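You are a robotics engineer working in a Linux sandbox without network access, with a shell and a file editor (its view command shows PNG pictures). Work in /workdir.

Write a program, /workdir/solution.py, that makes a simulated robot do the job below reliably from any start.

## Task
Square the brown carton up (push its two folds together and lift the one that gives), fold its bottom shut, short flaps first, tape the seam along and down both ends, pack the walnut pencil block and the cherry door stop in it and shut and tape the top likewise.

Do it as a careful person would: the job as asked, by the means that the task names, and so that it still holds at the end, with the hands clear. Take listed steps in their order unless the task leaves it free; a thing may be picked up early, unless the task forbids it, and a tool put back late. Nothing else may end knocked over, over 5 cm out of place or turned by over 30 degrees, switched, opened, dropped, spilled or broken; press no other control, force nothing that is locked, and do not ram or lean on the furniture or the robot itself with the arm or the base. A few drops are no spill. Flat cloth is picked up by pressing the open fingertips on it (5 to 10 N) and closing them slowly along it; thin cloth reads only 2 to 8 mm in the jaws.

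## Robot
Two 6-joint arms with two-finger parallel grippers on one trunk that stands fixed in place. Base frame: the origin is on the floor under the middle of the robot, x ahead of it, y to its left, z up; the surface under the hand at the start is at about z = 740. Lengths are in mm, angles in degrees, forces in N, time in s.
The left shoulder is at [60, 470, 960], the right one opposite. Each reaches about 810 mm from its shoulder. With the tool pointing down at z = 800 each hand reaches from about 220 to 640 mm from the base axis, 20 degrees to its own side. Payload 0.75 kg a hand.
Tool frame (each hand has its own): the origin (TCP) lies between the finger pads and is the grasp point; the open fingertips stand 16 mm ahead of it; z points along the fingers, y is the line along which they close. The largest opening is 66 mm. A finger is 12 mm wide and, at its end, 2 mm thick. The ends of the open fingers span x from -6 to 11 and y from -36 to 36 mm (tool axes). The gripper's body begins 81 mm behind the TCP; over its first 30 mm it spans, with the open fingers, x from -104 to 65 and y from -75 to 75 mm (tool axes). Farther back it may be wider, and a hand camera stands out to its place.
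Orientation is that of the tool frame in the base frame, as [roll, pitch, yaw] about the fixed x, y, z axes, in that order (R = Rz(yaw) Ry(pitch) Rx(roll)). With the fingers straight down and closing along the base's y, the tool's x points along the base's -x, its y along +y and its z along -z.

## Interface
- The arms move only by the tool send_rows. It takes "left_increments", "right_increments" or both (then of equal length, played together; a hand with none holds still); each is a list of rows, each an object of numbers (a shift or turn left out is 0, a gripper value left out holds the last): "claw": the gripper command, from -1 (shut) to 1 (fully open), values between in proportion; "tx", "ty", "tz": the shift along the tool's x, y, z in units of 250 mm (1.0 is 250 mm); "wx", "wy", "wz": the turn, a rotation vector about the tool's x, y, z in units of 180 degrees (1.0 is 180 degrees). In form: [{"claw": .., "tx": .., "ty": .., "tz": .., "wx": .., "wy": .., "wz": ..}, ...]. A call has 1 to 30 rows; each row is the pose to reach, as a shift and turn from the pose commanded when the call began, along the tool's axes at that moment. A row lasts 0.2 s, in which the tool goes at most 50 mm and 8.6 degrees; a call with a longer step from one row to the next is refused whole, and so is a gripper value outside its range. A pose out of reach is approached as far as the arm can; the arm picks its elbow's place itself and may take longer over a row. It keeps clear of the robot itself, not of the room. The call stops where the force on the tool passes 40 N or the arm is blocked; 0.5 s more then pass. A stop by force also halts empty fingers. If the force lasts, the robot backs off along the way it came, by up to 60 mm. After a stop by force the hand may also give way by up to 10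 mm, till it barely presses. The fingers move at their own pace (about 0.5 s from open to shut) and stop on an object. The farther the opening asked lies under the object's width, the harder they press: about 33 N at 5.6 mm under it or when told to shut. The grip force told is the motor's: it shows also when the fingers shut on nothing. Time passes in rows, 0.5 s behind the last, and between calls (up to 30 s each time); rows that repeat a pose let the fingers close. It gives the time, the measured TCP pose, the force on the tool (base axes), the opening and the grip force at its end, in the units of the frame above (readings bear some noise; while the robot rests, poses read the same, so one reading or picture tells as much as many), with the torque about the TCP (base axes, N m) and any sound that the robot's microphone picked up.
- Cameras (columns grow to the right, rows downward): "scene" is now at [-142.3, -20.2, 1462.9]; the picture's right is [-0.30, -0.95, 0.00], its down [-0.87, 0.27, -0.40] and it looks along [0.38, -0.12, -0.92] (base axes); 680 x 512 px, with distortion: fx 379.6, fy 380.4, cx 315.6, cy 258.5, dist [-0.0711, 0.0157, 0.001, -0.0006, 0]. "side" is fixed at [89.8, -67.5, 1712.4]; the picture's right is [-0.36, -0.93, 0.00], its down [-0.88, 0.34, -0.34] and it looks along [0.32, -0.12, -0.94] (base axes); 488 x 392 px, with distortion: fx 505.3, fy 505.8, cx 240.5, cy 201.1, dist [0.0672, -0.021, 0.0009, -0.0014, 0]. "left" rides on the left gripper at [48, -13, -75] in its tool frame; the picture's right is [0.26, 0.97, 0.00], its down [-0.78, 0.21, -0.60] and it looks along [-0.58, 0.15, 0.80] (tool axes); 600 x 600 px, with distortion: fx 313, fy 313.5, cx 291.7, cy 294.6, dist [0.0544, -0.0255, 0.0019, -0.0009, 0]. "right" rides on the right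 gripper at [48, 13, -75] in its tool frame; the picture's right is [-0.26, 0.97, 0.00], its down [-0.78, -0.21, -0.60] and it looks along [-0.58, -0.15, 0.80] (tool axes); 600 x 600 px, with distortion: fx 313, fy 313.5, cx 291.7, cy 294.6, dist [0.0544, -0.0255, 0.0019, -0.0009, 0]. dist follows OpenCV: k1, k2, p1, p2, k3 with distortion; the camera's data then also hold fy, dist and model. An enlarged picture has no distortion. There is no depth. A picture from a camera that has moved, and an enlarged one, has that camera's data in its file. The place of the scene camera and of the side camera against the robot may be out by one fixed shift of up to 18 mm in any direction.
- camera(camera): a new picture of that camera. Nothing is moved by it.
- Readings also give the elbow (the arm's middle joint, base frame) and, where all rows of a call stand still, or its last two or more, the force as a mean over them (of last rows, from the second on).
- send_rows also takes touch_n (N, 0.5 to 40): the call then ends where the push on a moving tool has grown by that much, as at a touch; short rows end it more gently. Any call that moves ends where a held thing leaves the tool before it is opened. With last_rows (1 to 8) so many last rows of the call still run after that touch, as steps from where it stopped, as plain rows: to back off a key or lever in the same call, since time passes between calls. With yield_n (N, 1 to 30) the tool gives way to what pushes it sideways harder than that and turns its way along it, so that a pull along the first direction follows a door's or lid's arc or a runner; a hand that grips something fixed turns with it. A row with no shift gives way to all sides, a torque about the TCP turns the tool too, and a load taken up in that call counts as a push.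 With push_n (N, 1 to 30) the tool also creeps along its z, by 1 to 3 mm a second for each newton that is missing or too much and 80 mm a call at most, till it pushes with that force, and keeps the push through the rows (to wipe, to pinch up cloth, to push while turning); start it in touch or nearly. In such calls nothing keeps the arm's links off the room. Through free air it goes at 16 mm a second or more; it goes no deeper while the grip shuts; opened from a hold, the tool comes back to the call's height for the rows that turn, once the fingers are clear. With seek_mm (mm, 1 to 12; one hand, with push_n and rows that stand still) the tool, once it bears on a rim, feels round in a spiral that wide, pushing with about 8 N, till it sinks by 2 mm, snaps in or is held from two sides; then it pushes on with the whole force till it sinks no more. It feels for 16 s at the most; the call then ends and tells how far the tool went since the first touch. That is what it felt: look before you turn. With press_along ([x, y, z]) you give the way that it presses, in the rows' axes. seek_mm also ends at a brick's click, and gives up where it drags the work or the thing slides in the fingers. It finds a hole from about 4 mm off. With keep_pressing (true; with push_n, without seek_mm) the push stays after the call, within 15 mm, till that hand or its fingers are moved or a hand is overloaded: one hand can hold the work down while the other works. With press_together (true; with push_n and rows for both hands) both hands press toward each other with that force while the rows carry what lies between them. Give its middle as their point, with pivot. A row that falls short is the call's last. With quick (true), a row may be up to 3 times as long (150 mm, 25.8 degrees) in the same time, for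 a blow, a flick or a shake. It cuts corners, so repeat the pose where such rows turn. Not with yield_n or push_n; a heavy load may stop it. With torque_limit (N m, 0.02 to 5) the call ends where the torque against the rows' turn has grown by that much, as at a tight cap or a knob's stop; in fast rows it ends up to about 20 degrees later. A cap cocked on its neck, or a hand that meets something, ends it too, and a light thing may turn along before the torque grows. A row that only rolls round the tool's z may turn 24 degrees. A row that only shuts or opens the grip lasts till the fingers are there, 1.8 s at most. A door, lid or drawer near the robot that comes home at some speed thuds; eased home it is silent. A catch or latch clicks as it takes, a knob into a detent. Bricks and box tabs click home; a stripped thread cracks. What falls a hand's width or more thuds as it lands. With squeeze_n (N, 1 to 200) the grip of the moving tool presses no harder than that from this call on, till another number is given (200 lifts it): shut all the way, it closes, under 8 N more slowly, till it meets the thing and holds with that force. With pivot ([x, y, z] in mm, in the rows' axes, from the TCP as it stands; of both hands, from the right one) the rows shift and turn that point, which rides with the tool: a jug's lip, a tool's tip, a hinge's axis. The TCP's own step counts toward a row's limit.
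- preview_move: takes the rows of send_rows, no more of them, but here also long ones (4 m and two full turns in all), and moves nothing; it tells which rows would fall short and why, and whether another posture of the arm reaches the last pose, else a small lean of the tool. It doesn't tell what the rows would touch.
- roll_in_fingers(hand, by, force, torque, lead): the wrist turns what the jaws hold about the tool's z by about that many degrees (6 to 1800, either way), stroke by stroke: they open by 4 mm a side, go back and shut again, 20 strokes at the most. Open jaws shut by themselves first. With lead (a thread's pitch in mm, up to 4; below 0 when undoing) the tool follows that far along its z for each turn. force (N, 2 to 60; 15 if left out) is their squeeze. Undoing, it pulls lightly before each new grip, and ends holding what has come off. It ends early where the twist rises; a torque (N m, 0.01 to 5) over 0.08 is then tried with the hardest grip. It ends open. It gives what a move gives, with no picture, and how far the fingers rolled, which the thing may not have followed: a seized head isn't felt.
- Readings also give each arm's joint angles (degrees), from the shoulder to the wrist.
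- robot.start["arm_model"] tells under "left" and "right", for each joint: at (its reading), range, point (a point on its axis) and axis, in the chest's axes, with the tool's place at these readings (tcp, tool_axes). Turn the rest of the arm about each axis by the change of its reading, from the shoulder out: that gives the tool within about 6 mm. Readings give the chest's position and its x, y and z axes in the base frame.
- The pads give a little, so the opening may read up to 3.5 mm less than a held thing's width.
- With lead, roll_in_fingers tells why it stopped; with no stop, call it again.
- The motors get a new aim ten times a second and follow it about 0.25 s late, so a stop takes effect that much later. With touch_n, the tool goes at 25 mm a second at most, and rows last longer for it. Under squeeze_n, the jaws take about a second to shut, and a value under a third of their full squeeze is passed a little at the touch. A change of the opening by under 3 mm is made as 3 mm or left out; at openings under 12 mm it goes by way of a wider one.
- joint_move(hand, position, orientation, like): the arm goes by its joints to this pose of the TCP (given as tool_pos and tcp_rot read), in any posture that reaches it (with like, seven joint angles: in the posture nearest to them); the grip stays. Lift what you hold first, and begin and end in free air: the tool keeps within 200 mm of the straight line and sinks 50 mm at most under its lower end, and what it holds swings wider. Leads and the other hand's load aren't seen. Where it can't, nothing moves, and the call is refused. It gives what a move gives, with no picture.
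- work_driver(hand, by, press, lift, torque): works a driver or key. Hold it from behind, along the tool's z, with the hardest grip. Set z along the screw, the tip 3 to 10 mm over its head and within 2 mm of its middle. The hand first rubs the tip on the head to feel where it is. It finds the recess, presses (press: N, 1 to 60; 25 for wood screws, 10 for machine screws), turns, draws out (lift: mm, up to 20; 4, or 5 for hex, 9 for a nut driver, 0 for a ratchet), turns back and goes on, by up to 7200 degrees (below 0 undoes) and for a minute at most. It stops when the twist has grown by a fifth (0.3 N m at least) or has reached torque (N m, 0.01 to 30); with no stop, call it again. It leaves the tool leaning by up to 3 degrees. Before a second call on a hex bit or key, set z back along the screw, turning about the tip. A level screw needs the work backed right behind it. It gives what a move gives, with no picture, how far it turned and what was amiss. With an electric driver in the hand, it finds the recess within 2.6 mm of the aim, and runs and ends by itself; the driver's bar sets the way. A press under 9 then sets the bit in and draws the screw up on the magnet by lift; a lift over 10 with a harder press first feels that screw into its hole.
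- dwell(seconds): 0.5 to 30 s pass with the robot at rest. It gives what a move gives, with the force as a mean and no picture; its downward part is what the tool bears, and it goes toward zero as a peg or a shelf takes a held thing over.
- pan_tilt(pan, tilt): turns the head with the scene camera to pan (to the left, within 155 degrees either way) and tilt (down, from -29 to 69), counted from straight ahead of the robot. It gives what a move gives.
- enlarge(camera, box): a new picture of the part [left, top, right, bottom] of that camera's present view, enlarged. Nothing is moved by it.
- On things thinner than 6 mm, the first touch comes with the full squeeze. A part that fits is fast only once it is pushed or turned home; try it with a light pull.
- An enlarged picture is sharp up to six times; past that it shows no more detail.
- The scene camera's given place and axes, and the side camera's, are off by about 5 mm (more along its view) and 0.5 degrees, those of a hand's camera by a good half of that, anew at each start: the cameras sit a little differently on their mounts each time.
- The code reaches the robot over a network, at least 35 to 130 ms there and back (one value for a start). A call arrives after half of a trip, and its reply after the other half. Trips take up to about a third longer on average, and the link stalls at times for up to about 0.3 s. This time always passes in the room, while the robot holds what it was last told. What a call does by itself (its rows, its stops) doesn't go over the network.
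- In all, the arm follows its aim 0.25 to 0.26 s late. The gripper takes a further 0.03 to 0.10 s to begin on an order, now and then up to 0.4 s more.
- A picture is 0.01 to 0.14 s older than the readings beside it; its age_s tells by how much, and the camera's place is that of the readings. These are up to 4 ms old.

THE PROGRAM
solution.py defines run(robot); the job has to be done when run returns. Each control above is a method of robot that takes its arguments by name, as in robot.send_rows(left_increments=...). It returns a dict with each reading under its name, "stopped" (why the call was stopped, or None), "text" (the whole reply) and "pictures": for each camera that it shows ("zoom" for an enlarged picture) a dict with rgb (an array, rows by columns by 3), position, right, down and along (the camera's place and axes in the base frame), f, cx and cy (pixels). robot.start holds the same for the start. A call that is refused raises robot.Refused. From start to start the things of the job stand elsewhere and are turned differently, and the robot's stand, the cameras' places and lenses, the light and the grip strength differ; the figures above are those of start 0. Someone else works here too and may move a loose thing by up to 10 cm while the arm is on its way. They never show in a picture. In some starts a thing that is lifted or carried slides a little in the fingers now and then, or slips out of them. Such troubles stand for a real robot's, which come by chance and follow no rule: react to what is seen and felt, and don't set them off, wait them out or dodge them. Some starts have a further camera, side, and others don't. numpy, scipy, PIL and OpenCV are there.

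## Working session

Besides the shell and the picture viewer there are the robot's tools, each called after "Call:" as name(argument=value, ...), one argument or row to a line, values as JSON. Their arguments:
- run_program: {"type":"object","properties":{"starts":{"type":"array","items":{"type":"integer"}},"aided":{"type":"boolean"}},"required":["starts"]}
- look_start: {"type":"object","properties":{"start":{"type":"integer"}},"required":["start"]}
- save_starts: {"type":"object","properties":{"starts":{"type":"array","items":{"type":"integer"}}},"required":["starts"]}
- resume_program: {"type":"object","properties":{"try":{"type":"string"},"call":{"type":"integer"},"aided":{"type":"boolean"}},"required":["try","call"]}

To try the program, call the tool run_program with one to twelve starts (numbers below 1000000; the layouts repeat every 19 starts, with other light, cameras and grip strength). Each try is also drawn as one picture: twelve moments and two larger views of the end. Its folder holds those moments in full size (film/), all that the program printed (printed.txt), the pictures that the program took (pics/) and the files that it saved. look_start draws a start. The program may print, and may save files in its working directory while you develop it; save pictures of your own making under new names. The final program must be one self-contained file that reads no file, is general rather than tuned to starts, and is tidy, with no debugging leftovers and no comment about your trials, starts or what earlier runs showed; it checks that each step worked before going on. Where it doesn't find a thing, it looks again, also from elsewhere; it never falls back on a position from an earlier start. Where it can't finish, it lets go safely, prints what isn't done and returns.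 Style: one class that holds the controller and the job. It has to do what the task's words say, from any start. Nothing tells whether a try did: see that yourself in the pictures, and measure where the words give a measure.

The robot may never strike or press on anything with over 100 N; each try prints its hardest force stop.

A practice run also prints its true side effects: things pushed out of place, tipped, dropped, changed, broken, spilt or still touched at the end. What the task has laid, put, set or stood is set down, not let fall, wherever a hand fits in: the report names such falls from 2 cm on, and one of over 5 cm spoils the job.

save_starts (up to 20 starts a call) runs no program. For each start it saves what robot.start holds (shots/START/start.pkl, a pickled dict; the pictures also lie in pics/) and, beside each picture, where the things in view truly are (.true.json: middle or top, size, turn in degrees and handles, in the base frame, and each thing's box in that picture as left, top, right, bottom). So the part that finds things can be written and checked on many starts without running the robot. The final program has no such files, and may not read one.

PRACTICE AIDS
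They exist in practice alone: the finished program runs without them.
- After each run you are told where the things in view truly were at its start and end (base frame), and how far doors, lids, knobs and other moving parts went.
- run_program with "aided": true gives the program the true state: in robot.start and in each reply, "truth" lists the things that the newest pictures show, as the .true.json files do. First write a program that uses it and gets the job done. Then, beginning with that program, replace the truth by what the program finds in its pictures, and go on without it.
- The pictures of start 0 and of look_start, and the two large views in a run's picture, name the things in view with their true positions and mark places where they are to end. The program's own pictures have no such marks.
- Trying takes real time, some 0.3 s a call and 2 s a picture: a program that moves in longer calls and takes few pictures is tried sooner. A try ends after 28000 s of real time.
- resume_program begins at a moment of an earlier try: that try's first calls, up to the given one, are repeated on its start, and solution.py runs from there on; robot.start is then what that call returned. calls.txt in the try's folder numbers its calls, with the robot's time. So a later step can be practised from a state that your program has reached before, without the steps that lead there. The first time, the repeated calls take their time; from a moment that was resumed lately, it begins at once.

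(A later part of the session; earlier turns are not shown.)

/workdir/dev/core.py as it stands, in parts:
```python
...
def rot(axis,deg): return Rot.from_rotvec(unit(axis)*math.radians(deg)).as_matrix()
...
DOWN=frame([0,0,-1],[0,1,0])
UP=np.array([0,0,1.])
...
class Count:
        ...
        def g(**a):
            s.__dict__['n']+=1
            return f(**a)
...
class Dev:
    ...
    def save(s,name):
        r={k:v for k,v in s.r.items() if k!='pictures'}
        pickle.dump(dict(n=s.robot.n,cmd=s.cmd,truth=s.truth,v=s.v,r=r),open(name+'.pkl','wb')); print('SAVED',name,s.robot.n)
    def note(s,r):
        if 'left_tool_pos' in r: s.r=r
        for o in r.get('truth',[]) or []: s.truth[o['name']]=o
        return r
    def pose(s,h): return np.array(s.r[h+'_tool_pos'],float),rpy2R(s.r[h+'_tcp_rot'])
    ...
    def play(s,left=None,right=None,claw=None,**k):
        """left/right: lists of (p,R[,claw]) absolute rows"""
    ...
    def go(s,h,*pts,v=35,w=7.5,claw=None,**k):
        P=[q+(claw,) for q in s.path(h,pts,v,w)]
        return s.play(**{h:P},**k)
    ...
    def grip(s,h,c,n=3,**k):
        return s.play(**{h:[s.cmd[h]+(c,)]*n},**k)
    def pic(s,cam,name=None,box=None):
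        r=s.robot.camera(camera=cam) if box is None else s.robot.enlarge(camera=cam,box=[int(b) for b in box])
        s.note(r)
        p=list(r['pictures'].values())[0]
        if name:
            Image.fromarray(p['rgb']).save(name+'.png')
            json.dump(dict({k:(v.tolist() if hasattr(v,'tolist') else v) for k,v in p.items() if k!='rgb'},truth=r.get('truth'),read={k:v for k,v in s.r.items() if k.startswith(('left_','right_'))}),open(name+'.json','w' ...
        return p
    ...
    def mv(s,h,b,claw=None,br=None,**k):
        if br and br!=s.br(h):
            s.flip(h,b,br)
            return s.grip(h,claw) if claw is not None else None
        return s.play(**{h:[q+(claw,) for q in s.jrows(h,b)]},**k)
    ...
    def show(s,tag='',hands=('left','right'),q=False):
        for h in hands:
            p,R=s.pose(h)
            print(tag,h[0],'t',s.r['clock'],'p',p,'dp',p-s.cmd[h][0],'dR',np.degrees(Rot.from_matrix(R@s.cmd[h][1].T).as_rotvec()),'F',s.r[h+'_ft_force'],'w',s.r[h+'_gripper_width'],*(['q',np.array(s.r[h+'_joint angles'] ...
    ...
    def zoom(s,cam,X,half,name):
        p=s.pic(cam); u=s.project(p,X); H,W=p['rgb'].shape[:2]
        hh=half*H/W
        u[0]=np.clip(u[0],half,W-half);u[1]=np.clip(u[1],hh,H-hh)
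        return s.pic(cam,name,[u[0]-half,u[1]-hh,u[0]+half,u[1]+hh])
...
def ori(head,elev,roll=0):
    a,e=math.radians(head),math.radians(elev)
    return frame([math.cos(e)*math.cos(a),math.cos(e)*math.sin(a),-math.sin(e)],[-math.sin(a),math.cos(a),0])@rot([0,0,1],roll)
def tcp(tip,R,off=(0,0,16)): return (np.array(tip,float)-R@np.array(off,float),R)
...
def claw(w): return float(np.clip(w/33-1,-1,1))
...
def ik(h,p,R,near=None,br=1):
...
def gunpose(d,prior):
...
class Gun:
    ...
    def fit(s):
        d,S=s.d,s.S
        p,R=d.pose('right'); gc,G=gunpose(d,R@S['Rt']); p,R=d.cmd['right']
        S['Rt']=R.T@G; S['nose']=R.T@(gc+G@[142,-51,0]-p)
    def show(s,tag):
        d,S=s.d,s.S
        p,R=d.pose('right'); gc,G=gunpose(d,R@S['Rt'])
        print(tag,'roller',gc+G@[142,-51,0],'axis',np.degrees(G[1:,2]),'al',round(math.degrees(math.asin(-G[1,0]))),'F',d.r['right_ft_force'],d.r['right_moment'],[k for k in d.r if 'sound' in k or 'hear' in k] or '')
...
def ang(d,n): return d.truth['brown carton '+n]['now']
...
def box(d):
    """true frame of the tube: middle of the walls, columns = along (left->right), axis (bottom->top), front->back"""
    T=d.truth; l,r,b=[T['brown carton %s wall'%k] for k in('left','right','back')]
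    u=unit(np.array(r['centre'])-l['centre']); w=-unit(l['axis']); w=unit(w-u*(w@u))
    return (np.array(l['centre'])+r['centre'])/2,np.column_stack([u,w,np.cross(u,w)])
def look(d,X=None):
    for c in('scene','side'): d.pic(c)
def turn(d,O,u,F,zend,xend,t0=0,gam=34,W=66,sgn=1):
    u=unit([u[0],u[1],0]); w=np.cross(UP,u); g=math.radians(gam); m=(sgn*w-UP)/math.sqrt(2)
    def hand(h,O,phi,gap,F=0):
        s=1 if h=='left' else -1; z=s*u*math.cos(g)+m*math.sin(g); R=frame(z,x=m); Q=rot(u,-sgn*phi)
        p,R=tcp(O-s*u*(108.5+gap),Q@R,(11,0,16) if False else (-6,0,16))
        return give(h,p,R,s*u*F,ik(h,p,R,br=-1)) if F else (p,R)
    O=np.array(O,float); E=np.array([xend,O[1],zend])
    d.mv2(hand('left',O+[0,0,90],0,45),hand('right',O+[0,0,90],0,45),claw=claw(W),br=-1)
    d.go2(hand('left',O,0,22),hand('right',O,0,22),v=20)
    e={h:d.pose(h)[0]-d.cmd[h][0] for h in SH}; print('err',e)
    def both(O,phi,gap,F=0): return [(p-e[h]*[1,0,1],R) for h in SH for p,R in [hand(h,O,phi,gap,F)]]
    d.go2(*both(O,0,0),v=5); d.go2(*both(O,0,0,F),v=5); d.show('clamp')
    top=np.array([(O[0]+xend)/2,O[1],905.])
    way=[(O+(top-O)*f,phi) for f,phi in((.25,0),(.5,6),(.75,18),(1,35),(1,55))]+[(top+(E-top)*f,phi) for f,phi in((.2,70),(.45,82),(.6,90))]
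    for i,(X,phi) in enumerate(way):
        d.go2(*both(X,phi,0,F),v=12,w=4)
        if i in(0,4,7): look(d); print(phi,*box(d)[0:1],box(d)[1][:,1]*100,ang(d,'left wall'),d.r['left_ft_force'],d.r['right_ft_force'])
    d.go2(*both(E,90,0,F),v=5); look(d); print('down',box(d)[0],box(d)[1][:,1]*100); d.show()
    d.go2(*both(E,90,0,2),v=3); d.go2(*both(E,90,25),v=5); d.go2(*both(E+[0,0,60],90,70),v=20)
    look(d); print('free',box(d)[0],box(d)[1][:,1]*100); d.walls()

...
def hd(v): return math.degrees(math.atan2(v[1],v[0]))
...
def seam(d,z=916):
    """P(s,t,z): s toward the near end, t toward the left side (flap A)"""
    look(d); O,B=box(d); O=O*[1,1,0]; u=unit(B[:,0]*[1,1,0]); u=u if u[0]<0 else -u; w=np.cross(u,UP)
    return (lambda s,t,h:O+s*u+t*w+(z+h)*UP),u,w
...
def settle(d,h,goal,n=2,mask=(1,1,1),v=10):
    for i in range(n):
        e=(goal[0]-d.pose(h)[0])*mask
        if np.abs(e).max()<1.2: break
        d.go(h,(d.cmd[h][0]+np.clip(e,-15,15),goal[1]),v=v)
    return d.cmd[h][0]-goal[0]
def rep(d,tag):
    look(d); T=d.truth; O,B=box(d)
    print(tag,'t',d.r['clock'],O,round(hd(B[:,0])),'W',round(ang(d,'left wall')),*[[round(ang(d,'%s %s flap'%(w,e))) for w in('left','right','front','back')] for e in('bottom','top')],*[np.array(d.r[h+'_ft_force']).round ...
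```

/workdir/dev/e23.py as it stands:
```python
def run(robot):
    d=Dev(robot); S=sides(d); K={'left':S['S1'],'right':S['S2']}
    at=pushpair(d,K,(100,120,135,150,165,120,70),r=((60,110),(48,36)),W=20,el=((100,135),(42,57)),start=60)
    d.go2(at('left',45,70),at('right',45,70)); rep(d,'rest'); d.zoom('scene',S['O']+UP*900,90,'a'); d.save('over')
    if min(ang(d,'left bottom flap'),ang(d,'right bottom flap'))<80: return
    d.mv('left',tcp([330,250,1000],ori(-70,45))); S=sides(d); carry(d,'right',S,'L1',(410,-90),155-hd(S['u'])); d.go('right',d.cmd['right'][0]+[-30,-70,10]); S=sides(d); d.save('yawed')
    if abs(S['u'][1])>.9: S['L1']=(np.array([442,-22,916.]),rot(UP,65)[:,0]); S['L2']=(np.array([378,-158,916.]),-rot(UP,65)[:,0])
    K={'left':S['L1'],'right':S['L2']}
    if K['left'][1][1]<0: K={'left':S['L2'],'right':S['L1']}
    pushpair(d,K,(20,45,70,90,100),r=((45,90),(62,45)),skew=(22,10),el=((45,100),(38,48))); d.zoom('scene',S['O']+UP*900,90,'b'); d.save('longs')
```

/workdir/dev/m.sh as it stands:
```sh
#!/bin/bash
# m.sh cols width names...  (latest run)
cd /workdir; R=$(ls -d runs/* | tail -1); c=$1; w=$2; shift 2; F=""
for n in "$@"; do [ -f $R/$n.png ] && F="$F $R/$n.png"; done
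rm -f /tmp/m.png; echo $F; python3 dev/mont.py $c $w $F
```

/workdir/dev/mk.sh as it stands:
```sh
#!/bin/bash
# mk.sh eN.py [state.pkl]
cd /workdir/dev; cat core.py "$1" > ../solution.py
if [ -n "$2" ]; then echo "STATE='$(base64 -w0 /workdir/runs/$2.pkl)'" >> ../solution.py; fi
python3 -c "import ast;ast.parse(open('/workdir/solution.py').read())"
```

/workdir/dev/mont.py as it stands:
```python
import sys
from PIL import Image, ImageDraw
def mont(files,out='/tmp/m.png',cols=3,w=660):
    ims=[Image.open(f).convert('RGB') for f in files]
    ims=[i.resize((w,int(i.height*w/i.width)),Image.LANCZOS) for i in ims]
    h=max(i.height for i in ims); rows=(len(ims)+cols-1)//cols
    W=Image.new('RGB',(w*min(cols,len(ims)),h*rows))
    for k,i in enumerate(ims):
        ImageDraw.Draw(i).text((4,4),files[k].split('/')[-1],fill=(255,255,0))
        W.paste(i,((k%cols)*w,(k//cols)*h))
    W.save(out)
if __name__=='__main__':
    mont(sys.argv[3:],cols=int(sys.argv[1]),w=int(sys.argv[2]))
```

View /tmp/m.png

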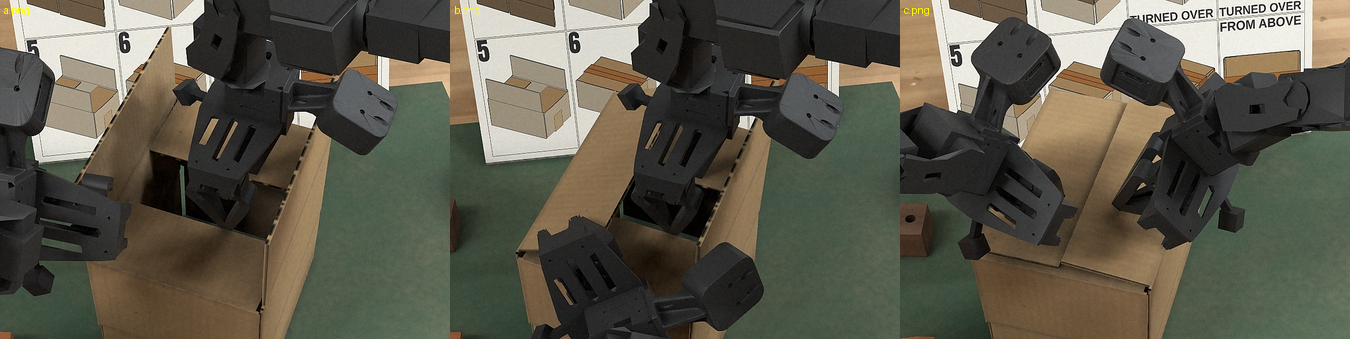

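```bash
cd /workdir; cat dev/e9.py dev/e10.py; for r in runs/00[2-9]* runs/01* runs/02[0-4]*; do echo $r $(ls $r/*.png | xargs -n1 basename | grep -v film | tr '\n' ' '); done; python3 -c "
import json
for o in json.load(open('shots/15/pics/000_scene.true.json'))['things']:
    if 'gun' in o['name'] or 'leaf' in o['name']: print(o)"
```

```text
def run(robot):
    d=Dev(robot)
    d.note(d.robot.pan_tilt(pan=-20,tilt=55)); d.pic('scene')
    g=d.truth['red tape gun']; G=rot(UP,g['yaw']); gc=np.array(g['centre'])
    def gun(tag):
        g=d.truth['red tape gun']; p,R=d.pose('right')
        print(tag,'t',d.r['clock'],'gun in tool',R.T@(np.array(g['centre'])-p),'handle',R.T@(np.array(g['handles'][0])-p),g['yaw'],g['tilt'],'dp',p-d.cmd['right'][0],'dR',np.degrees(Rot.from_matrix(R@d.cmd['right'][1].T).as_rotvec()),'F',d.r['right_ft_force'],d.r['right_moment'],d.r['right_gripper_width'])
    c=np.array(d.truth['brown carton']['centre'])
    d.mv('left',tcp([c[0],-45,830],ori(-90,50)))
    Rg=G@DOWN; P=gc+G@[-68,-17,0]; P[2]=740+16+6
    d.mv('right',(P+[0,0,110],Rg)); d.go('right',P+[0,0,40],v=20); e=d.pose('right')[0]-d.cmd['right'][0]
    d.go('right',P-e,v=10); gun('open'); d.grip('right',-1,n=5); gun('shut')
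    d.go('right',P+[0,0,60],v=8); gun('lift'); d.zoom('scene',P,110,'lift')
    d.go('right',P+[0,0,260],v=20); gun('high')
    Rt=Rg.T@G; nose=Rg.T@(gc+G@[142,-51,0]-P); print('nose',nose)
    def at(X,al):
        Gw=rot([1,0,0],-al)@np.column_stack([[0,0,-1],[0,-1,0],[-1,0,0]]); R=Gw@Rt.T
        return (np.array(X,float)-R@nose,R)
    print(ik('right',*at([c[0],-300,830],20)))
    d.mv('right',at([c[0],-300,830],20)); gun('upright'); d.pic('scene','up')
    d.go('left',tcp([c[0],-45,738],ori(-90,50)),v=10); d.show('',['left'])
    d.v.update(Rt=Rt,nose=nose,c=c); d.save('up')
    for z in (790,775,770,765,760,755):
        d.go('right',at([c[0],-300,z],20),v=5); gun(z)
    d.zoom('left',[c[0],-300,760],120,'touch')
    for y in (-280,-250,-220,-190):
        d.go('right',at([c[0],y,755],20),v=5); gun(y)
    print(d.r['text'][:1500])
    d.zoom('scene',[c[0],-250,760],90,'laid'); d.save('laid')
    print([k for k in d.truth])
def run(robot):
    d=Dev(robot); d.pic('scene'); c=d.v['c']; g=Gun(d); x=c[0]; d.v['yaw']=-25; u=rot(UP,-25)@[0,1,0]
    def at(s,z,al): return g.at(np.array([x-15,-200,z])+s*u,al)
    d.go('right',at(0,790,0),at(0,790,-25),at(0,790,-45)); g.show('a')
    for z in (775,768,762,757):
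        d.go('right',at(0,z,-45),v=5); g.show(z)
    d.zoom('left',[x,-200,760],90,'a'); d.zoom('scene',[x,-200,760],50,'b')
    for y in (15,30):
        d.go('right',at(y,757,-45),v=5); g.show(y)
    d.zoom('left',[x,-180,760],90,'c')
    d.go('right',at(30,759,-20),at(30,760,0),v=10); g.show(10)
    d.go('right',at(60,760,0),v=5); g.show(-140)
    d.zoom('side',[x,-170,760],70,'d'); d.save('laid')
    d.go('right',at(-40,760,0),v=5); g.show(-240)
    d.zoom('side',[x,-200,760],70,'e')
    d.go('right',at(-40,800,0),v=5); g.show('raise'); d.zoom('scene',[x,-200,760],70,'f')
    print([k for k in d.truth if 'carton' not in k])
runs/002_start4 a_scene.png carton_zoom.png gun_zoom.png leaf_zoom.png
runs/003_start14 g_all.png g_front.png g_left.png g_right.png g_right2.png g_top.png
runs/004_start14 a.png b.png b_l.png b_r.png c_r.png d20.png d60.png
runs/005_start14 d25.png d55.png d85.png e.png
runs/006_start15 A1.png A2.png A3.png C1.png C2.png M.png
runs/007_start15 mxview.png mxview_c.png mxview_h.png xview.png xview_c.png xview_h.png yview.png yview_c.png yview_h.png
runs/008_start15 d20.png d40.png e.png l20.png l40.png r20.png r40.png
runs/009_start14 e.png l.png r.png
runs/010_start14 e.png l.png r.png
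runs/011_start14 d12.png d24.png e.png l12.png l24.png r12.png r24.png
runs/012_start15 e.png in.png u14.png u28.png
runs/013_start15
runs/014_start15
runs/015_start15 e.png u100.png u60.png u80.png
runs/016_start15 e.png l0_6.png r0_6.png
runs/017_start15 e.png e90.png
runs/018_start15 e.png
runs/019_start15 e.png
runs/020_start15 laid.png lift.png touch.png up.png
runs/021_start15 laid.png laidl.png raise.png raisel.png raises.png touch.png up.png
runs/022_start15 a.png
runs/023_start15
runs/024_start15 a.png b.png c.png d.png e.png f.png
{'name': 'red tape gun', 'centre': [465.0, -480.0, 769.0], 'size': [307.0, 125.0, 58.0], 'yaw': 0.0, 'tilt': 0, 'foot_top_z': [740.0, 798.0], 'handles': [[371.0, -497.0, 769.0]], 'box': [512, 268, 582, 382]}
{'name': 'carton leaflet', 'centre': [745.0, -130.0, 873.0], 'size': [420.0, 193.0, 265.0], 'yaw': -90.0, 'tilt': 0, 'foot_top_z': [740.0, 1005.0], 'box': [331, 142, 499, 260]}
```

```bash
cd /workdir; python3 dev/mont.py 3 480 runs/003_start14/g_top.png runs/003_start14/g_left.png runs/003_start14/g_right.png runs/003_start14/g_front.png runs/003_start14/g_right2.png runs/002_start4/leaf_zoom.png
```

```text
(no output)
```

View /tmp/m.png

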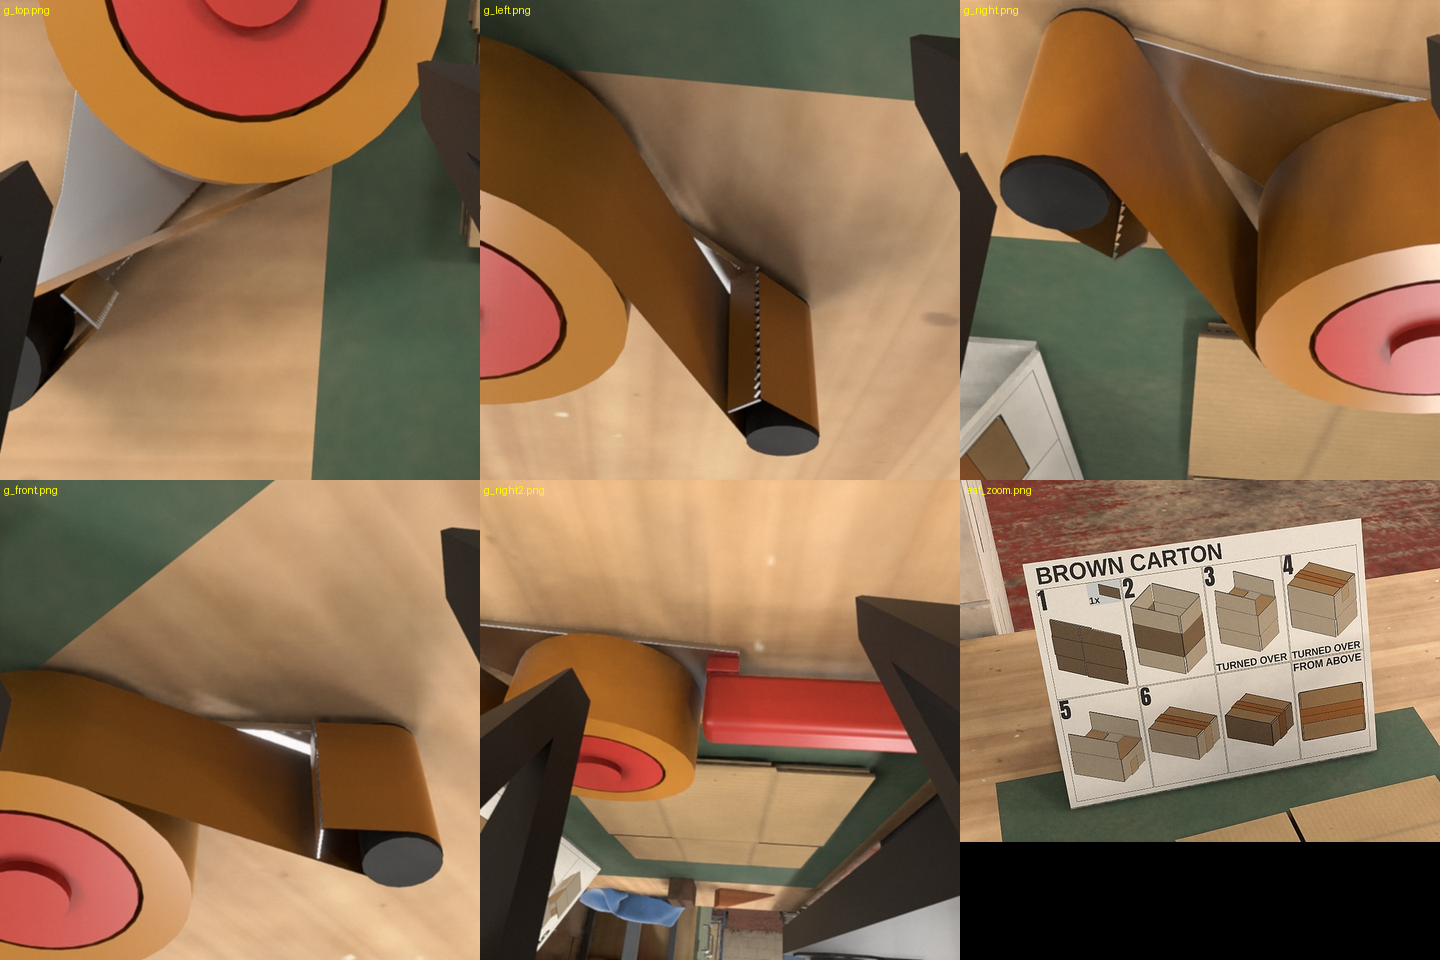

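```bash
cd /workdir/dev; cat >> core.py <<'EOF'
def takegun(d,heading):
    d.pic('scene'); g=d.truth['red tape gun']; G=rot(UP,g['yaw']); gc=np.array(g['centre'])
    Rg=G@DOWN; P=gc+G@[-62,-17,0]; P[2]=740+16+7
    d.mv('right',(P+[0,0,110],Rg),claw=claw(56),br=1); d.go('right',P+[0,0,45],v=20); e=settle(d,'right',(P+[0,0,45],Rg))
    d.go('right',P+e,v=10); d.grip('right',-1,n=5); d.show('gun',['right'])
    N=gc+G@[153,-51,0]; N[2]=740; y=G[:,1]
    def up(a,dx=0): Q=rot(y,a); return (N+Q@(P-N)+e+UP*3-G[:,0]*dx,Q@Rg)
    d.v['Rt']=Rg.T@G; d.v['nose']=Rg.T@(gc+G@[142,-51,0]-P)
    d.go('right',*[up(a,a*1.5) for a in range(5,56,5)],v=12,w=4); d.pic('scene'); d.pic('right'); Gun(d).show('raised')
    p,R=d.cmd['right']; d.go('right',p+UP*60,v=12)
    for t in(.33,.66,1): d.mv('right',(p+UP*60+t*np.array([-20,60,60]),rot(UP,t*(heading-180-g['yaw']))@rot(y,0)@R))
    d.pic('scene'); d.pic('right'); Gun(d).show('turned')
def gunat(d,X,al,trav):
    Gw=rot(np.cross(UP,trav),al)@np.column_stack([-UP,-trav,np.cross(UP,trav)]); R=Gw@d.v['Rt'].T
    return (np.array(X,float)-R@d.v['nose'],R)
def gunrep(d,tag,P,u,w):
    look(d); d.pic('right'); p,R=d.pose('right'); gc,G=gunpose(d,R@d.v['Rt']); X=gc+G@[142,-51,0]-P(0,0,0); O,B=box(d); O=O-P(0,0,-50)
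    print(tag,'t',d.r['clock'],'roller',np.array([X@u,X@w,X[2]]),'axis',np.degrees([G[:,2]@u,G[2,2]]),'al',round(math.degrees(math.asin(-G[:,0]@u))),'box',np.array([O@u,O@w,O[2]]),[round(ang(d,k+' bottom flap')) for k in('front','back')],'F',np.array([u,w,UP])@d.r['right_ft_force'],np.array([u,w,UP])@d.r['left_ft_force'],[k for k in d.truth if 'tape' in k and 'gun' not in k],d.r['text'][d.r['text'].find('sound'):][:60] if 'sound' in d.r['text'] else '')
EOF
cat > e25.py <<'EOF'
def run(robot):
    d=Dev(robot); P,u,w=seam(d); RL=ori(hd(-u)-8,45); oL=(11,0,16)
    d.go('right',d.cmd['right'][0]-UP*7,v=5); rep(d,'B')
    tip=d.tip('left',oL)-P(0,0,0); print('left tip',tip@u,tip@w,tip[2]); zl=tip[2]
    d.go('left',tcp(P(55,27,zl+3),d.cmd['left'][1],oL),v=5); e=settle(d,'left',d.cmd['left'],mask=(1,1,0))
    d.play(left=[tcp(P(55+20*f,27-27*f,zl+3)+e,ori(hd(-u)-25+17*f,45),oL)+(claw(52*f),) for f in np.linspace(0,1,8)]); d.go('left',d.cmd['left'][0]-UP*12,v=5); rep(d,'straddle')
    d.go('right',d.cmd['right'][0]+UP*30,d.cmd['right'][0]+UP*60-w*120,v=15); rep(d,'alone'); d.zoom('scene',P(0,0,0),90,'a'); d.save('straddle')
    d.note(d.robot.pan_tilt(pan=-20,tilt=55)); takegun(d,hd(w)); P,u,w=seam(d)
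    q=gunat(d,P(-160,-60,0),0,u); print(ik('right',*q)); d.mv('right',q); gunrep(d,'up',P,u,w); Gun(d).fit(); d.go('right',gunat(d,P(-150,0,-50),0,u),v=15); gunrep(d,'at',P,u,w); d.pic('scene','b'); d.save('wall')
EOF
./mk.sh e25.py 040_start15/AB; python3 dry.py 15 '[ '
```

```text
-63. 866.] -24 W 90 [90, 90, 85, 90] [-1, 0, 6, 0] [0. 0. 0.] [0. 0. 0.] [0. 0. 0.] [0. 0. 0.] 0.0
alone t 337.5 [439. -63. 866.] -24 W 90 [90, 90, 85, 90] [-1, 0, 6, 0] [0. 0. 0.] [0. 0. 0.] [0. 0. 0.] [0. 0. 0.] 0.0
SAVED straddle 292
gun r t 337.5 p [ 403. -497.  763.] dp [-0.  0.  0.] dR [-0.  0.  0.] F [0, 0, 0.0] w 0.0
LIMIT right [ 431.  -497.   932.3] [ -2.9  43.3  64.2  -3.  127.4  -3.5]

    d.go('right',*[up(a,a*1.5) for a in range(5,56,5)],v=12,w=4); d.pic('scene'); d.pic('right'); Gun(d).show('raised')
    ~~~~^^^^^^^^^^^^^^^^^^^^^^^^^^^^^^^^^^^^^^^^^^^^^^^^^^^^^^^^
  File "/workdir/solution.py", line 103, in go
    return s.play(**{h:P},**k)
           ~~~~~~^^^^^^^^^^^^^
  File "/workdir/solution.py", line 63, in play
    if not s.check(h,paths[h]): raise RuntimeError('limit')
                                ^^^^^^^^^^^^^^^^^^^^^^^^^^^
RuntimeError: limit
```

```bash
cd /workdir/dev; python3 - <<'EOF'
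s=open('core.py').read()
s=s.replace("""    def up(a,dx=0): Q=rot(y,a); return (N+Q@(P-N)+e+UP*3-G[:,0]*dx,Q@Rg)""","""    def up(a,dx=0): Q=rot(y,a); return (np.r_[P[:2],(N+Q@(P-N))[2]]+e+UP*3+[.4*a,.8*a,0],rot(UP,-1.1*a)@Q@Rg)""")
s=s.replace("""t*np.array([-20,60,60]),rot(UP,t*(heading-180-g['yaw']))""","""t*np.array([20,60,60]),rot(UP,t*(heading-180+60-g['yaw']))""")
open('core.py','w').write(s)
EOF
./mk.sh e25.py 040_start15/AB; python3 dry.py 15 '[ '
```

```text
 607.  -531.1  768.9] axis [-0.  57.3] al 0 F [0, 0, 0.0] [0.06, -0.03, 0.06] 
turned roller [ 607.  -531.1  768.9] axis [-0.  57.3] al 0 F [0, 0, 0.0] [0.06, -0.03, 0.06] 
[ 12.   24.3  82.9 102.   56.1  69.1]
up t 337.5 roller [-341.9 -361.2 -147.1] axis [-0.  57.3] al 66 box [0. 0. 0.] [85, 90] F [0. 0. 0.] [0. 0. 0.] [] 
LIMIT right [ 687.6 -427.4  973.6] [  2.7  34.3 101.  175.2  49.   63.3]

    q=gunat(d,P(-160,-60,0),0,u); print(ik('right',*q)); d.mv('right',q); gunrep(d,'up',P,u,w); Gun(d).fit(); d.go('right',gunat(d,P(-150,0,-50),0,u),v=15); gunrep(d,'at',P,u,w); d.pic('scene','b'); d.save('wall')
                                                                                                              ~~~~^^^^^^^^^^^^^^^^^^^^^^^^^^^^^^^^^^^^^^^^^
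  File "/workdir/solution.py", line 103, in go
    return s.play(**{h:P},**k)
           ~~~~~~^^^^^^^^^^^^^
  File "/workdir/solution.py", line 63, in play
    if not s.check(h,paths[h]): raise RuntimeError('limit')
                                ^^^^^^^^^^^^^^^^^^^^^^^^^^^
RuntimeError: limit
/workdir/dev/dry.py:29: UserWarning: Gimbal lock detected. Setting third angle to zero since it is not possible to uniquely determine all angles.
  return s.rep()
/workdir/dev/dry.py:33: UserWarning: Gimbal lock detected. Setting third angle to zero since it is not possible to uniquely determine all angles.
  def camera(s,camera): return s.rep(pictures={camera:s.pics[camera]})
```

Call:
resume_program(
  try="040_start15",
  call=277,
  aided=true,
)

```text
start 15: the program ran to its end; ended at 376 s after 45 calls; force stops 0; side effects: order back bottom is still touched; order gun is still touched; order front bottom is still touched; picture: runs/041_start15/film.png
truly, at the start (base frame, mm): brown carton middle [445.0, -130.0, 742.0], turned -90.0 degrees; walnut pencil block middle [553.0, 168.0, 759.0], turned -99.0 degrees; brown carton inside top [400.0, -130.0, 818.0], turned -90.0 degrees; cherry door stop middle [381.0, 168.0, 757.0], turned 78.0 degrees; brown carton left bottom flap middle [360.0, -100.0, 748.0], turned to 0.0 degrees (shut 90.0, open 0.0); brown carton front bottom flap middle [356.0, -130.0, 742.0], turned to 0.0 degrees (shut 90.0, open 0.0); brown carton left wall middle [445.0, -100.0, 748.0], turned to 2.0 degrees (shut 90.0, open 0.0); brown carton back bottom flap middle [356.0, -280.0, 751.0], turned to 0.0 degrees (shut 90.0, open 0.0); brown carton back wall middle [445.0, -280.0, 751.0], turned to 178.0 degrees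 (shut 90.0, open 0.0); brown carton right bottom flap middle [360.0, -310.0, 744.0], turned to -0.0 degrees (shut 90.0, open 0.0); brown carton left top flap middle [530.0, -100.0, 748.0], turned to 0.0 degrees (shut 90.0, open 0.0); brown carton front top flap middle [534.0, -130.0, 742.0], turned to 0.0 degrees (shut 90.0, open 0.0); brown carton right wall middle [445.0, -310.0, 744.0], turned to 2.0 degrees (shut 90.0, open 0.0); brown carton back top flap middle [534.0, -280.0, 751.0], turned to 0.0 degrees (shut 90.0, open 0.0); red tape gun middle [465.0, -480.0, 769.0], turned 0.0 degrees; carton leaflet middle [745.0, -130.0, 873.0], turned -90.0 degrees
truly, at the end (base frame, mm): brown carton middle [407.0, -136.0, 866.0], turned -24.0 degrees; walnut pencil block middle [553.0, 168.0, 759.0], turned -99.0 degrees; brown carton inside top [438.0, -66.0, 911.0], turned -24.0 degrees; cherry door stop middle [385.0, 168.0, 757.0], turned 80.0 degrees; brown carton left bottom flap middle [373.0, -36.0, 913.0], turned to 89.7 degrees (shut 90.0, open 0.0); brown carton back bottom flap middle [448.0, -28.0, 917.0], turned to 90.0 degrees (shut 90.0, open 0.0); red tape gun middle [618.0, -148.0, 1009.0], turned 103.0 degrees; brown carton left wall middle [338.0, -22.0, 866.0], turned to 92.2 degrees (shut 90.0, open 0.0); brown carton front bottom flap middle [422.0, -102.0, 926.0], turned to 75.5 degrees (shut 90.0, open 0.0); brown carton back wall middle [464.0, 7.0, 866.0], turned to 87.8 degrees (shut 90.0, open 0.0); brown carton right bottom flap middle [498.0, -94.0, 913.0], turned to 89.7 degrees (shut 90.0, open 0.0); brown carton left top flap middle [337.0, -21.0, 781.0], turned to -1.2 degrees (shut 90.0, open 0.0); brown carton right wall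 middle [533.0, -108.0, 866.0], turned to 92.2 degrees (shut 90.0, open 0.0); brown carton front top flap middle [409.0, -132.0, 778.0], turned to 7.1 degrees (shut 90.0, open 0.0); brown carton right top flap middle [533.0, -108.0, 781.0], turned to 0.0 degrees (shut 90.0, open 0.0); carton leaflet middle [745.0, -130.0, 873.0], turned -90.0 degrees
truly, parts that move: brown carton left bottom flap turns from 90 (shut) to 0 (open) degrees: 0 at the start, 0 to 95.6 on the way, 89.7 at the end; brown carton front bottom flap turns from 90 (shut) to 0 (open) degrees: 0 at the start, 0 to 90.3 on the way, 75.5 at the end; brown carton left wall turns from 90 (shut) to 0 (open) degrees: 2 at the start, 2 to 92.3 on the way, 92.2 at the end; brown carton back bottom flap turns from 90 (shut) to 0 (open) degrees: 0 at the start, -1.4 to 90.3 on the way, 90 at the end; brown carton back wall turns from 90 (shut) to 0 (open) degrees: 178 at the start, 87.7 to 178 on the way, 87.8 at the end; brown carton right bottom flap turns from 90 (shut) to 0 (open) degrees: -0 at the start, -0 to 94 on the way, 89.7 at the end; brown carton left top flap turns from 90 (shut) to 0 (open) degrees: 0 at the start, -1.2 to 0 on the way, -1.2 at the end; brown carton front top flap turns from 90 (shut) to 0 (open) degrees: 0 at the start, -2.8 to 7.1 on the way, 7.1 at the end
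B t 339.1 [439. -63. 866.] -24 W 90 [90, 90, 90, 90] [-1, 0, 6, 0] [ 2. -1.  8.] [ 1. -1. 10.] [6. 0. 6.] [ 7.  3. 19.] 0.0
left tip 42.225928898488995 11.186475150214234 6.772745197329755
straddle t 345.9 [437. -61. 866.] -24 W 92 [90, 90, 90, 90] [-1, 0, 4, 1] [-4.  6. 12.] [ 0. -3. 12.] [9. 5. 7.] [ 7.  4. 18.] 0.0
alone t 348.9 [435.5 -64.  866. ] -24 W 92 [90, 90, 76, 90] [-1, 0, 7, -2] [-0.  4. 11.] [ 3.  2. -0.] [6. 2. 7.] [ 1.  3. -2.] 0.0
SAVED straddle 294
gun r t 360.3 p [ 404.2 -496.8  763.2] dp [3.3 6.3 1.3] dR [ 0.9 -0.6 -0.1] F [0.6, -0.5, 8.1] w 21.7
raised roller [ 440.  -576.   758.5] axis [-41.8  31.2] al 29 F [-0.2, -0.1, -3.0] [0.09, 0.14, 0.01] 
turned roller [ 355.2 -485.8  870.3] axis [-42.9  32. ] al 30 F [3.8, -1.5, -4.1] [0.21, 0.03, 0.07] 
[ 11.8  23.5  84.2 102.3  56.3  68.5]
up t 373.6 roller [-143.3  -53.3  -13.8] axis [-4. -0.] al -1 box [0. 0. 0.] [76, 90] F [ 3.7 -3.  -4.2] [ 0.8  0.8 11.4] [] 
at t 375.5 roller [-149.1   -0.8  -48.9] axis [ 1.5 -0.1] al 0 box [0. 0. 0.] [76, 90] F [ 3.2 -3.3 -3.6] [ 0.3  1.7 10.5] [] 
SAVED wall 322
```

```bash
cd /workdir/dev; ./m.sh 2 640 a b
```

```text
runs/041_start15/a.png runs/041_start15/b.png
```

View /tmp/m.png

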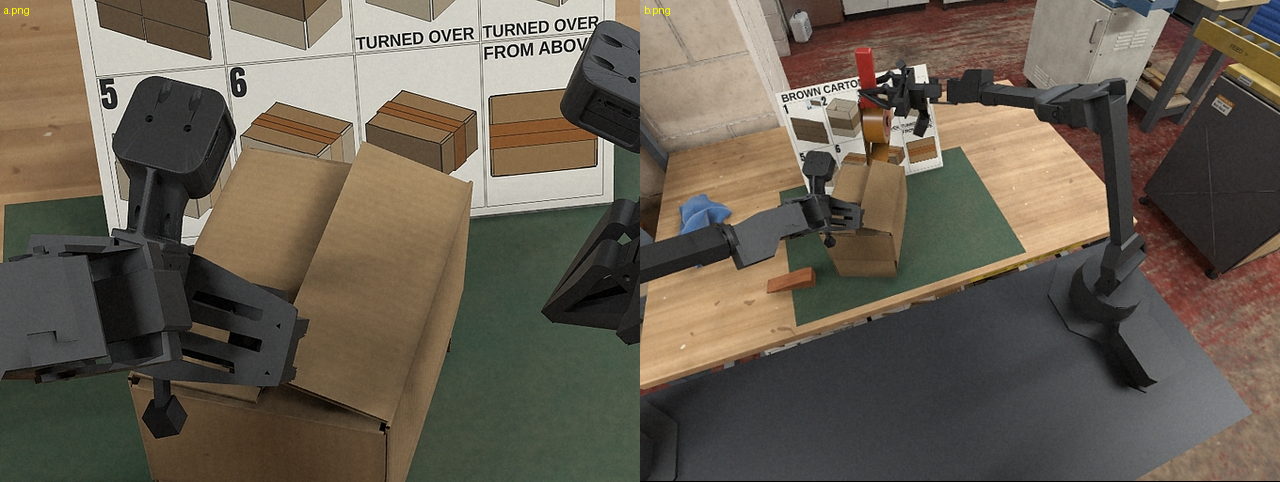

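```bash
cd /workdir/dev; cat > e26.py <<'EOF'
def run(robot):
    d=Dev(robot); P,u,w=seam(d); d.pic('left','a')
    p=d.cmd['left'][0]; d.go('left',p+UP*24,p+UP*26-w*16,p-w*14-UP*2,v=6); rep(d,'reseat'); d.pic('left','b'); d.save('wall')
    P,u,w=seam(d); G=lambda s,z,al=0:gunat(d,P(s,0,z),al,u); R=lambda t:gunrep(d,t,P,u,w)
    d.go('right',G(-125,-50),v=8)
    for s in(-118,-112,-106): d.go('right',G(s,-50),v=4); R(s)
    d.pic('right','c')
    for z in(-25,-5): d.go('right',G(-107,z),v=5); R(z)
    d.go('right',G(-107,6,3),G(-102,11,6),G(-95,11,10),v=4); R('edge'); d.pic('right','d')
    for s in(-60,-20): d.go('right',G(s,10,10),v=6); R(s)
    d.pic('right','e'); d.zoom('side',P(-50,0,0),70,'f'); d.save('mid'); print(d.r['text'][:900])
EOF
./mk.sh e26.py 041_start15/wall; python3 dry.py 15 xx
```

```text
dry ok
```

Call:
resume_program(
  try="041_start15",
  call=322,
  aided=true,
)

```text
start 15: the program ran to its end; ended at 400 s after 47 calls; force stops 0; side effects: order back bottom is still touched; order gun is still touched; picture: runs/042_start15/film.png
truly, at the start (base frame, mm): brown carton middle [445.0, -130.0, 742.0], turned -90.0 degrees; walnut pencil block middle [553.0, 168.0, 759.0], turned -99.0 degrees; brown carton inside top [400.0, -130.0, 818.0], turned -90.0 degrees; cherry door stop middle [381.0, 168.0, 757.0], turned 78.0 degrees; brown carton left bottom flap middle [360.0, -100.0, 748.0], turned to 0.0 degrees (shut 90.0, open 0.0); brown carton front bottom flap middle [356.0, -130.0, 742.0], turned to 0.0 degrees (shut 90.0, open 0.0); brown carton left wall middle [445.0, -100.0, 748.0], turned to 2.0 degrees (shut 90.0, open 0.0); brown carton back bottom flap middle [356.0, -280.0, 751.0], turned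 to 0.0 degrees (shut 90.0, open 0.0); brown carton back wall middle [445.0, -280.0, 751.0], turned to 178.0 degrees (shut 90.0, open 0.0); brown carton right bottom flap middle [360.0, -310.0, 744.0], turned to -0.0 degrees (shut 90.0, open 0.0); brown carton left top flap middle [530.0, -100.0, 748.0], turned to 0.0 degrees (shut 90.0, open 0.0); brown carton front top flap middle [534.0, -130.0, 742.0], turned to 0.0 degrees (shut 90.0, open 0.0); brown carton right wall middle [445.0, -310.0, 744.0], turned to 2.0 degrees (shut 90.0, open 0.0); brown carton back top flap middle [534.0, -280.0, 751.0], turned to 0.0 degrees (shut 90.0, open 0.0); red tape gun middle [465.0, -480.0, 769.0], turned 0.0 degrees; carton leaflet middle [745.0, -130.0, 873.0], turned -90.0 degrees
truly, at the end (base frame, mm): brown carton middle [406.0, -148.0, 866.0], turned -18.0 degrees; walnut pencil block middle [553.0, 168.0, 759.0], turned -99.0 degrees; brown carton inside top [429.0, -75.0, 911.0], turned -18.0 degrees; cherry door stop middle [385.0, 168.0, 757.0], turned 80.0 degrees; brown carton left bottom flap middle [363.0, -53.0, 913.0], turned to 90.0 degrees (shut 90.0, open 0.0); brown carton back bottom flap middle [439.0, -37.0, 917.0], turned to 90.3 degrees (shut 90.0, open 0.0); red tape gun middle [476.0, -89.0, 1079.0], turned -9.0 degrees; brown carton left wall middle [326.0, -41.0, 866.0], turned to 91.0 degrees (shut 90.0, open 0.0); brown carton back wall middle [450.0, -1.0, 866.0], turned to 89.0 degrees (shut 90.0, open 0.0); brown carton front bottom flap middle [414.0, -122.0, 944.0], turned to 45.0 degrees (shut 90.0, open 0.0); brown carton right bottom flap middle [493.0, -96.0, 913.0], turned to 90.0 degrees (shut 90.0, open 0.0); brown carton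 left top flap middle [326.0, -41.0, 781.0], turned to -1.2 degrees (shut 90.0, open 0.0); brown carton right wall middle [530.0, -107.0, 866.0], turned to 91.0 degrees (shut 90.0, open 0.0); brown carton front top flap middle [406.0, -146.0, 778.0], turned to 3.7 degrees (shut 90.0, open 0.0); brown carton right top flap middle [530.0, -107.0, 781.0], turned to 0.0 degrees (shut 90.0, open 0.0); carton leaflet middle [745.0, -130.0, 873.0], turned -90.0 degrees
truly, parts that move: brown carton left bottom flap turns from 90 (shut) to 0 (open) degrees: 0 at the start, 0 to 90 on the way, 90 at the end; brown carton front bottom flap turns from 90 (shut) to 0 (open) degrees: 0 at the start, 0 to 90.3 on the way, 45 at the end; brown carton left wall turns from 90 (shut) to 0 (open) degrees: 2 at the start, 2 to 92.3 on the way, 91 at the end; brown carton back bottom flap turns from 90 (shut) to 0 (open) degrees: 0 at the start, 0 to 90.3 on the way, 90.3 at the end; brown carton back wall turns from 90 (shut) to 0 (open) degrees: 178 at the start, 87.7 to 178 on the way, 89 at the end; brown carton right bottom flap turns from 90 (shut) to 0 (open) degrees: -0 at the start, -0 to 90 on the way, 90 at the end; brown carton left top flap turns from 90 (shut) to 0 (open) degrees: 0 at the start, -1.2 to 0 on the way, -1.2 at the end; brown carton front top flap turns from 90 (shut) to 0 (open) degrees: 0 at the start, 0 to 7.1 on the way, 3.7 at the end
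reseat t 379.5 [428. -74. 866.] -18 W 91 [90, 90, 53, 90] [-1, 0, 4, -2] [-2.  2. 13.] [-4. -1. -3.] [ 3. -1. 10.] [-1.  0. -8.] 21.7
SAVED wall 329
-118 t 382.7 roller [-120.9    0.2  -60.4] axis [ 0.8 -0. ] al -1 box [0. 0. 0.] [53, 90] F [-4.8  2.  -4.1] [ 3.7  1.1 14.6] [] 
-112 t 384.1 roller [-120.2    0.2  -64.7] axis [3.  0.1] al 0 box [0. 0. 0.] [53, 90] F [-6.   4.2 -5.3] [ 3.2  1.  13. ] [] 
-106 t 385.4 roller [-121.    -2.   -63.8] axis [3.8 0.1] al 1 box [0. 0. 0.] [53, 90] F [-7.6  3.4 -5.3] [ 2.5  1.7 13.2] [] 
-25 t 387.9 roller [-121.2   -6.2  -45.1] axis [2.7 0.9] al 1 box [0. 0. 0.] [53, 90] F [-3.2  1.6 -6.5] [ 3.   1.4 12.8] [] 
-5 t 389.6 roller [-120.7   -6.7  -25.3] axis [0.5 1. ] al 0 box [0. 0. 0.] [53, 90] F [-1.9  0.9 -7. ] [ 3.3  1.8 13.2] [] 
edge t 393.8 roller [-112.6   -1.2    8.6] axis [ 1.  -0.9] al 12 box [0. 0. 0.] [53, 90] F [-6.4  3.1 -1.8] [ 2.   1.4 12.3] [] 
-60 t 396.3 roller [-68.    5.5  14. ] axis [ 1.  -1.9] al 11 box [0. 0. 0.] [45, 90] F [-3.9  2.7  0.6] [ 1.2  0.9 12.3] [] 
-20 t 398.6 roller [-26.8   6.   14.1] axis [ 0.9 -2. ] al 11 box [0. 0. 0.] [45, 90] F [-3.8  3.4 -1.2] [ 2.6  1.7 13.1] [] 
SAVED mid 369
clock: 398.6
left_tool_pos: [373.0, -34.3, 940.4]
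left_tcp_rot: [-179.9, 46.2, 148.0]
left_ft_force: [-2.0, 2.4, 13.1]
left_moment: [0.23, -0.13, 0.22]
left_gripper_width: 52.2
left_finger_force: 0.6
left_joint angles: [66.0, 27.9, 0.0, 85.4, -45.2, 34.6, 64.6]
left_elbow: [139.0, 294.1, 1196.9]
right_tool_pos: [458.4, -86.1, 1140.4]
right_tcp_rot: [89.6, -79.7, 158.3]
right_ft_force: [4.7, 2.1, -1.2]
right_moment: [0.05, -0.02, 0.13]
right_gripper_width: 21.7
right_finger_force: 32.8
right_joint angles: [31.6, 7.9, 0.0, 103.4, 116.5, 41.4, 46.1]
right_elbow: [144.9, -418.0, 1249.0]
right joints allow a turn about the tool's z of: [130.0, -220.0]
chest position: [-0.2, -0.2, 960.1]
chest axes: [[1.0, 0.0, 0.0002], [0.0, 1.0, -0.0001], [-0.0002, 0.0001, 1.0]]
head pan, tilt: [-20.0, 55.0]
```

```bash
cd /workdir/dev; ./m.sh 3 450 a b c d e f
```

```text
runs/042_start15/a.png runs/042_start15/b.png runs/042_start15/c.png runs/042_start15/d.png runs/042_start15/e.png runs/042_start15/f.png
```

View /tmp/m.png

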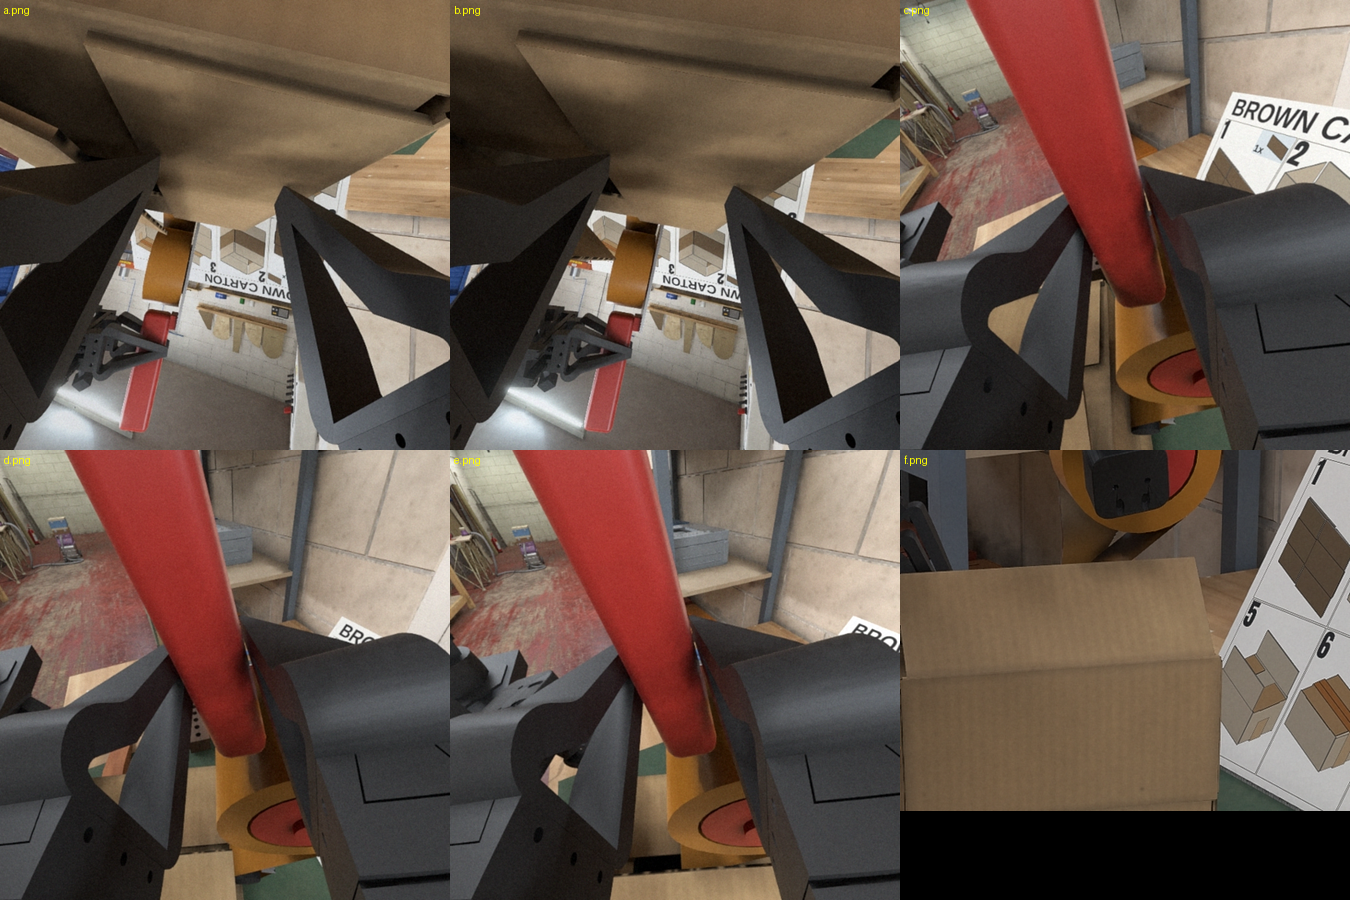

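```bash
cd /workdir/dev; cat > e27.py <<'EOF'
def run(robot):
    d=Dev(robot); P,u,w=seam(d); RL=ori(hd(-u),45); oL=(11,0,16)
    d.go('right',d.cmd['right'][0]-u*25); d.go('left',d.cmd['left'][0]+UP*40+w*10,d.cmd['left'][0]+UP*85+w*10,v=10); rep(d,'off'); P,u,w=seam(d); RL=ori(hd(-u),45)
    d.go('left',tcp(P(70,-3,70),RL,oL),claw=1); e=settle(d,'left',d.cmd['left']); d.pic('left','a')
    d.go('left',tcp(P(70,-3,-5)+e,RL,oL),v=6); rep(d,'held'); d.pic('left','b')
    P,u,w=seam(d); G=lambda s,z,al=0:gunat(d,P(s,0,z),al,u); R=lambda t:gunrep(d,t,P,u,w)
    d.go('right',G(-140,-35),v=8); d.save('wall')
    if min(ang(d,'front bottom flap'),ang(d,'back bottom flap'))<84: return
    for s in(-118,-106): d.go('right',G(s,-35),v=4); R(s)
    for z in(-15,5): d.go('right',G(-107,z),v=5); R(z)
    d.go('right',G(-107,14,3),G(-102,17,6),G(-95,14,10),v=4); R('edge'); d.pic('left','c')
    for s in(-60,-10): d.go('right',G(s,9,10),v=6); R(s)
    d.pic('left','d'); d.zoom('side',P(-50,0,0),70,'e'); d.zoom('scene',P(-50,0,0),50,'f'); d.save('mid')
EOF
./mk.sh e27.py 042_start15/wall; python3 dry.py 15 xx
```

```text
dry ok
```

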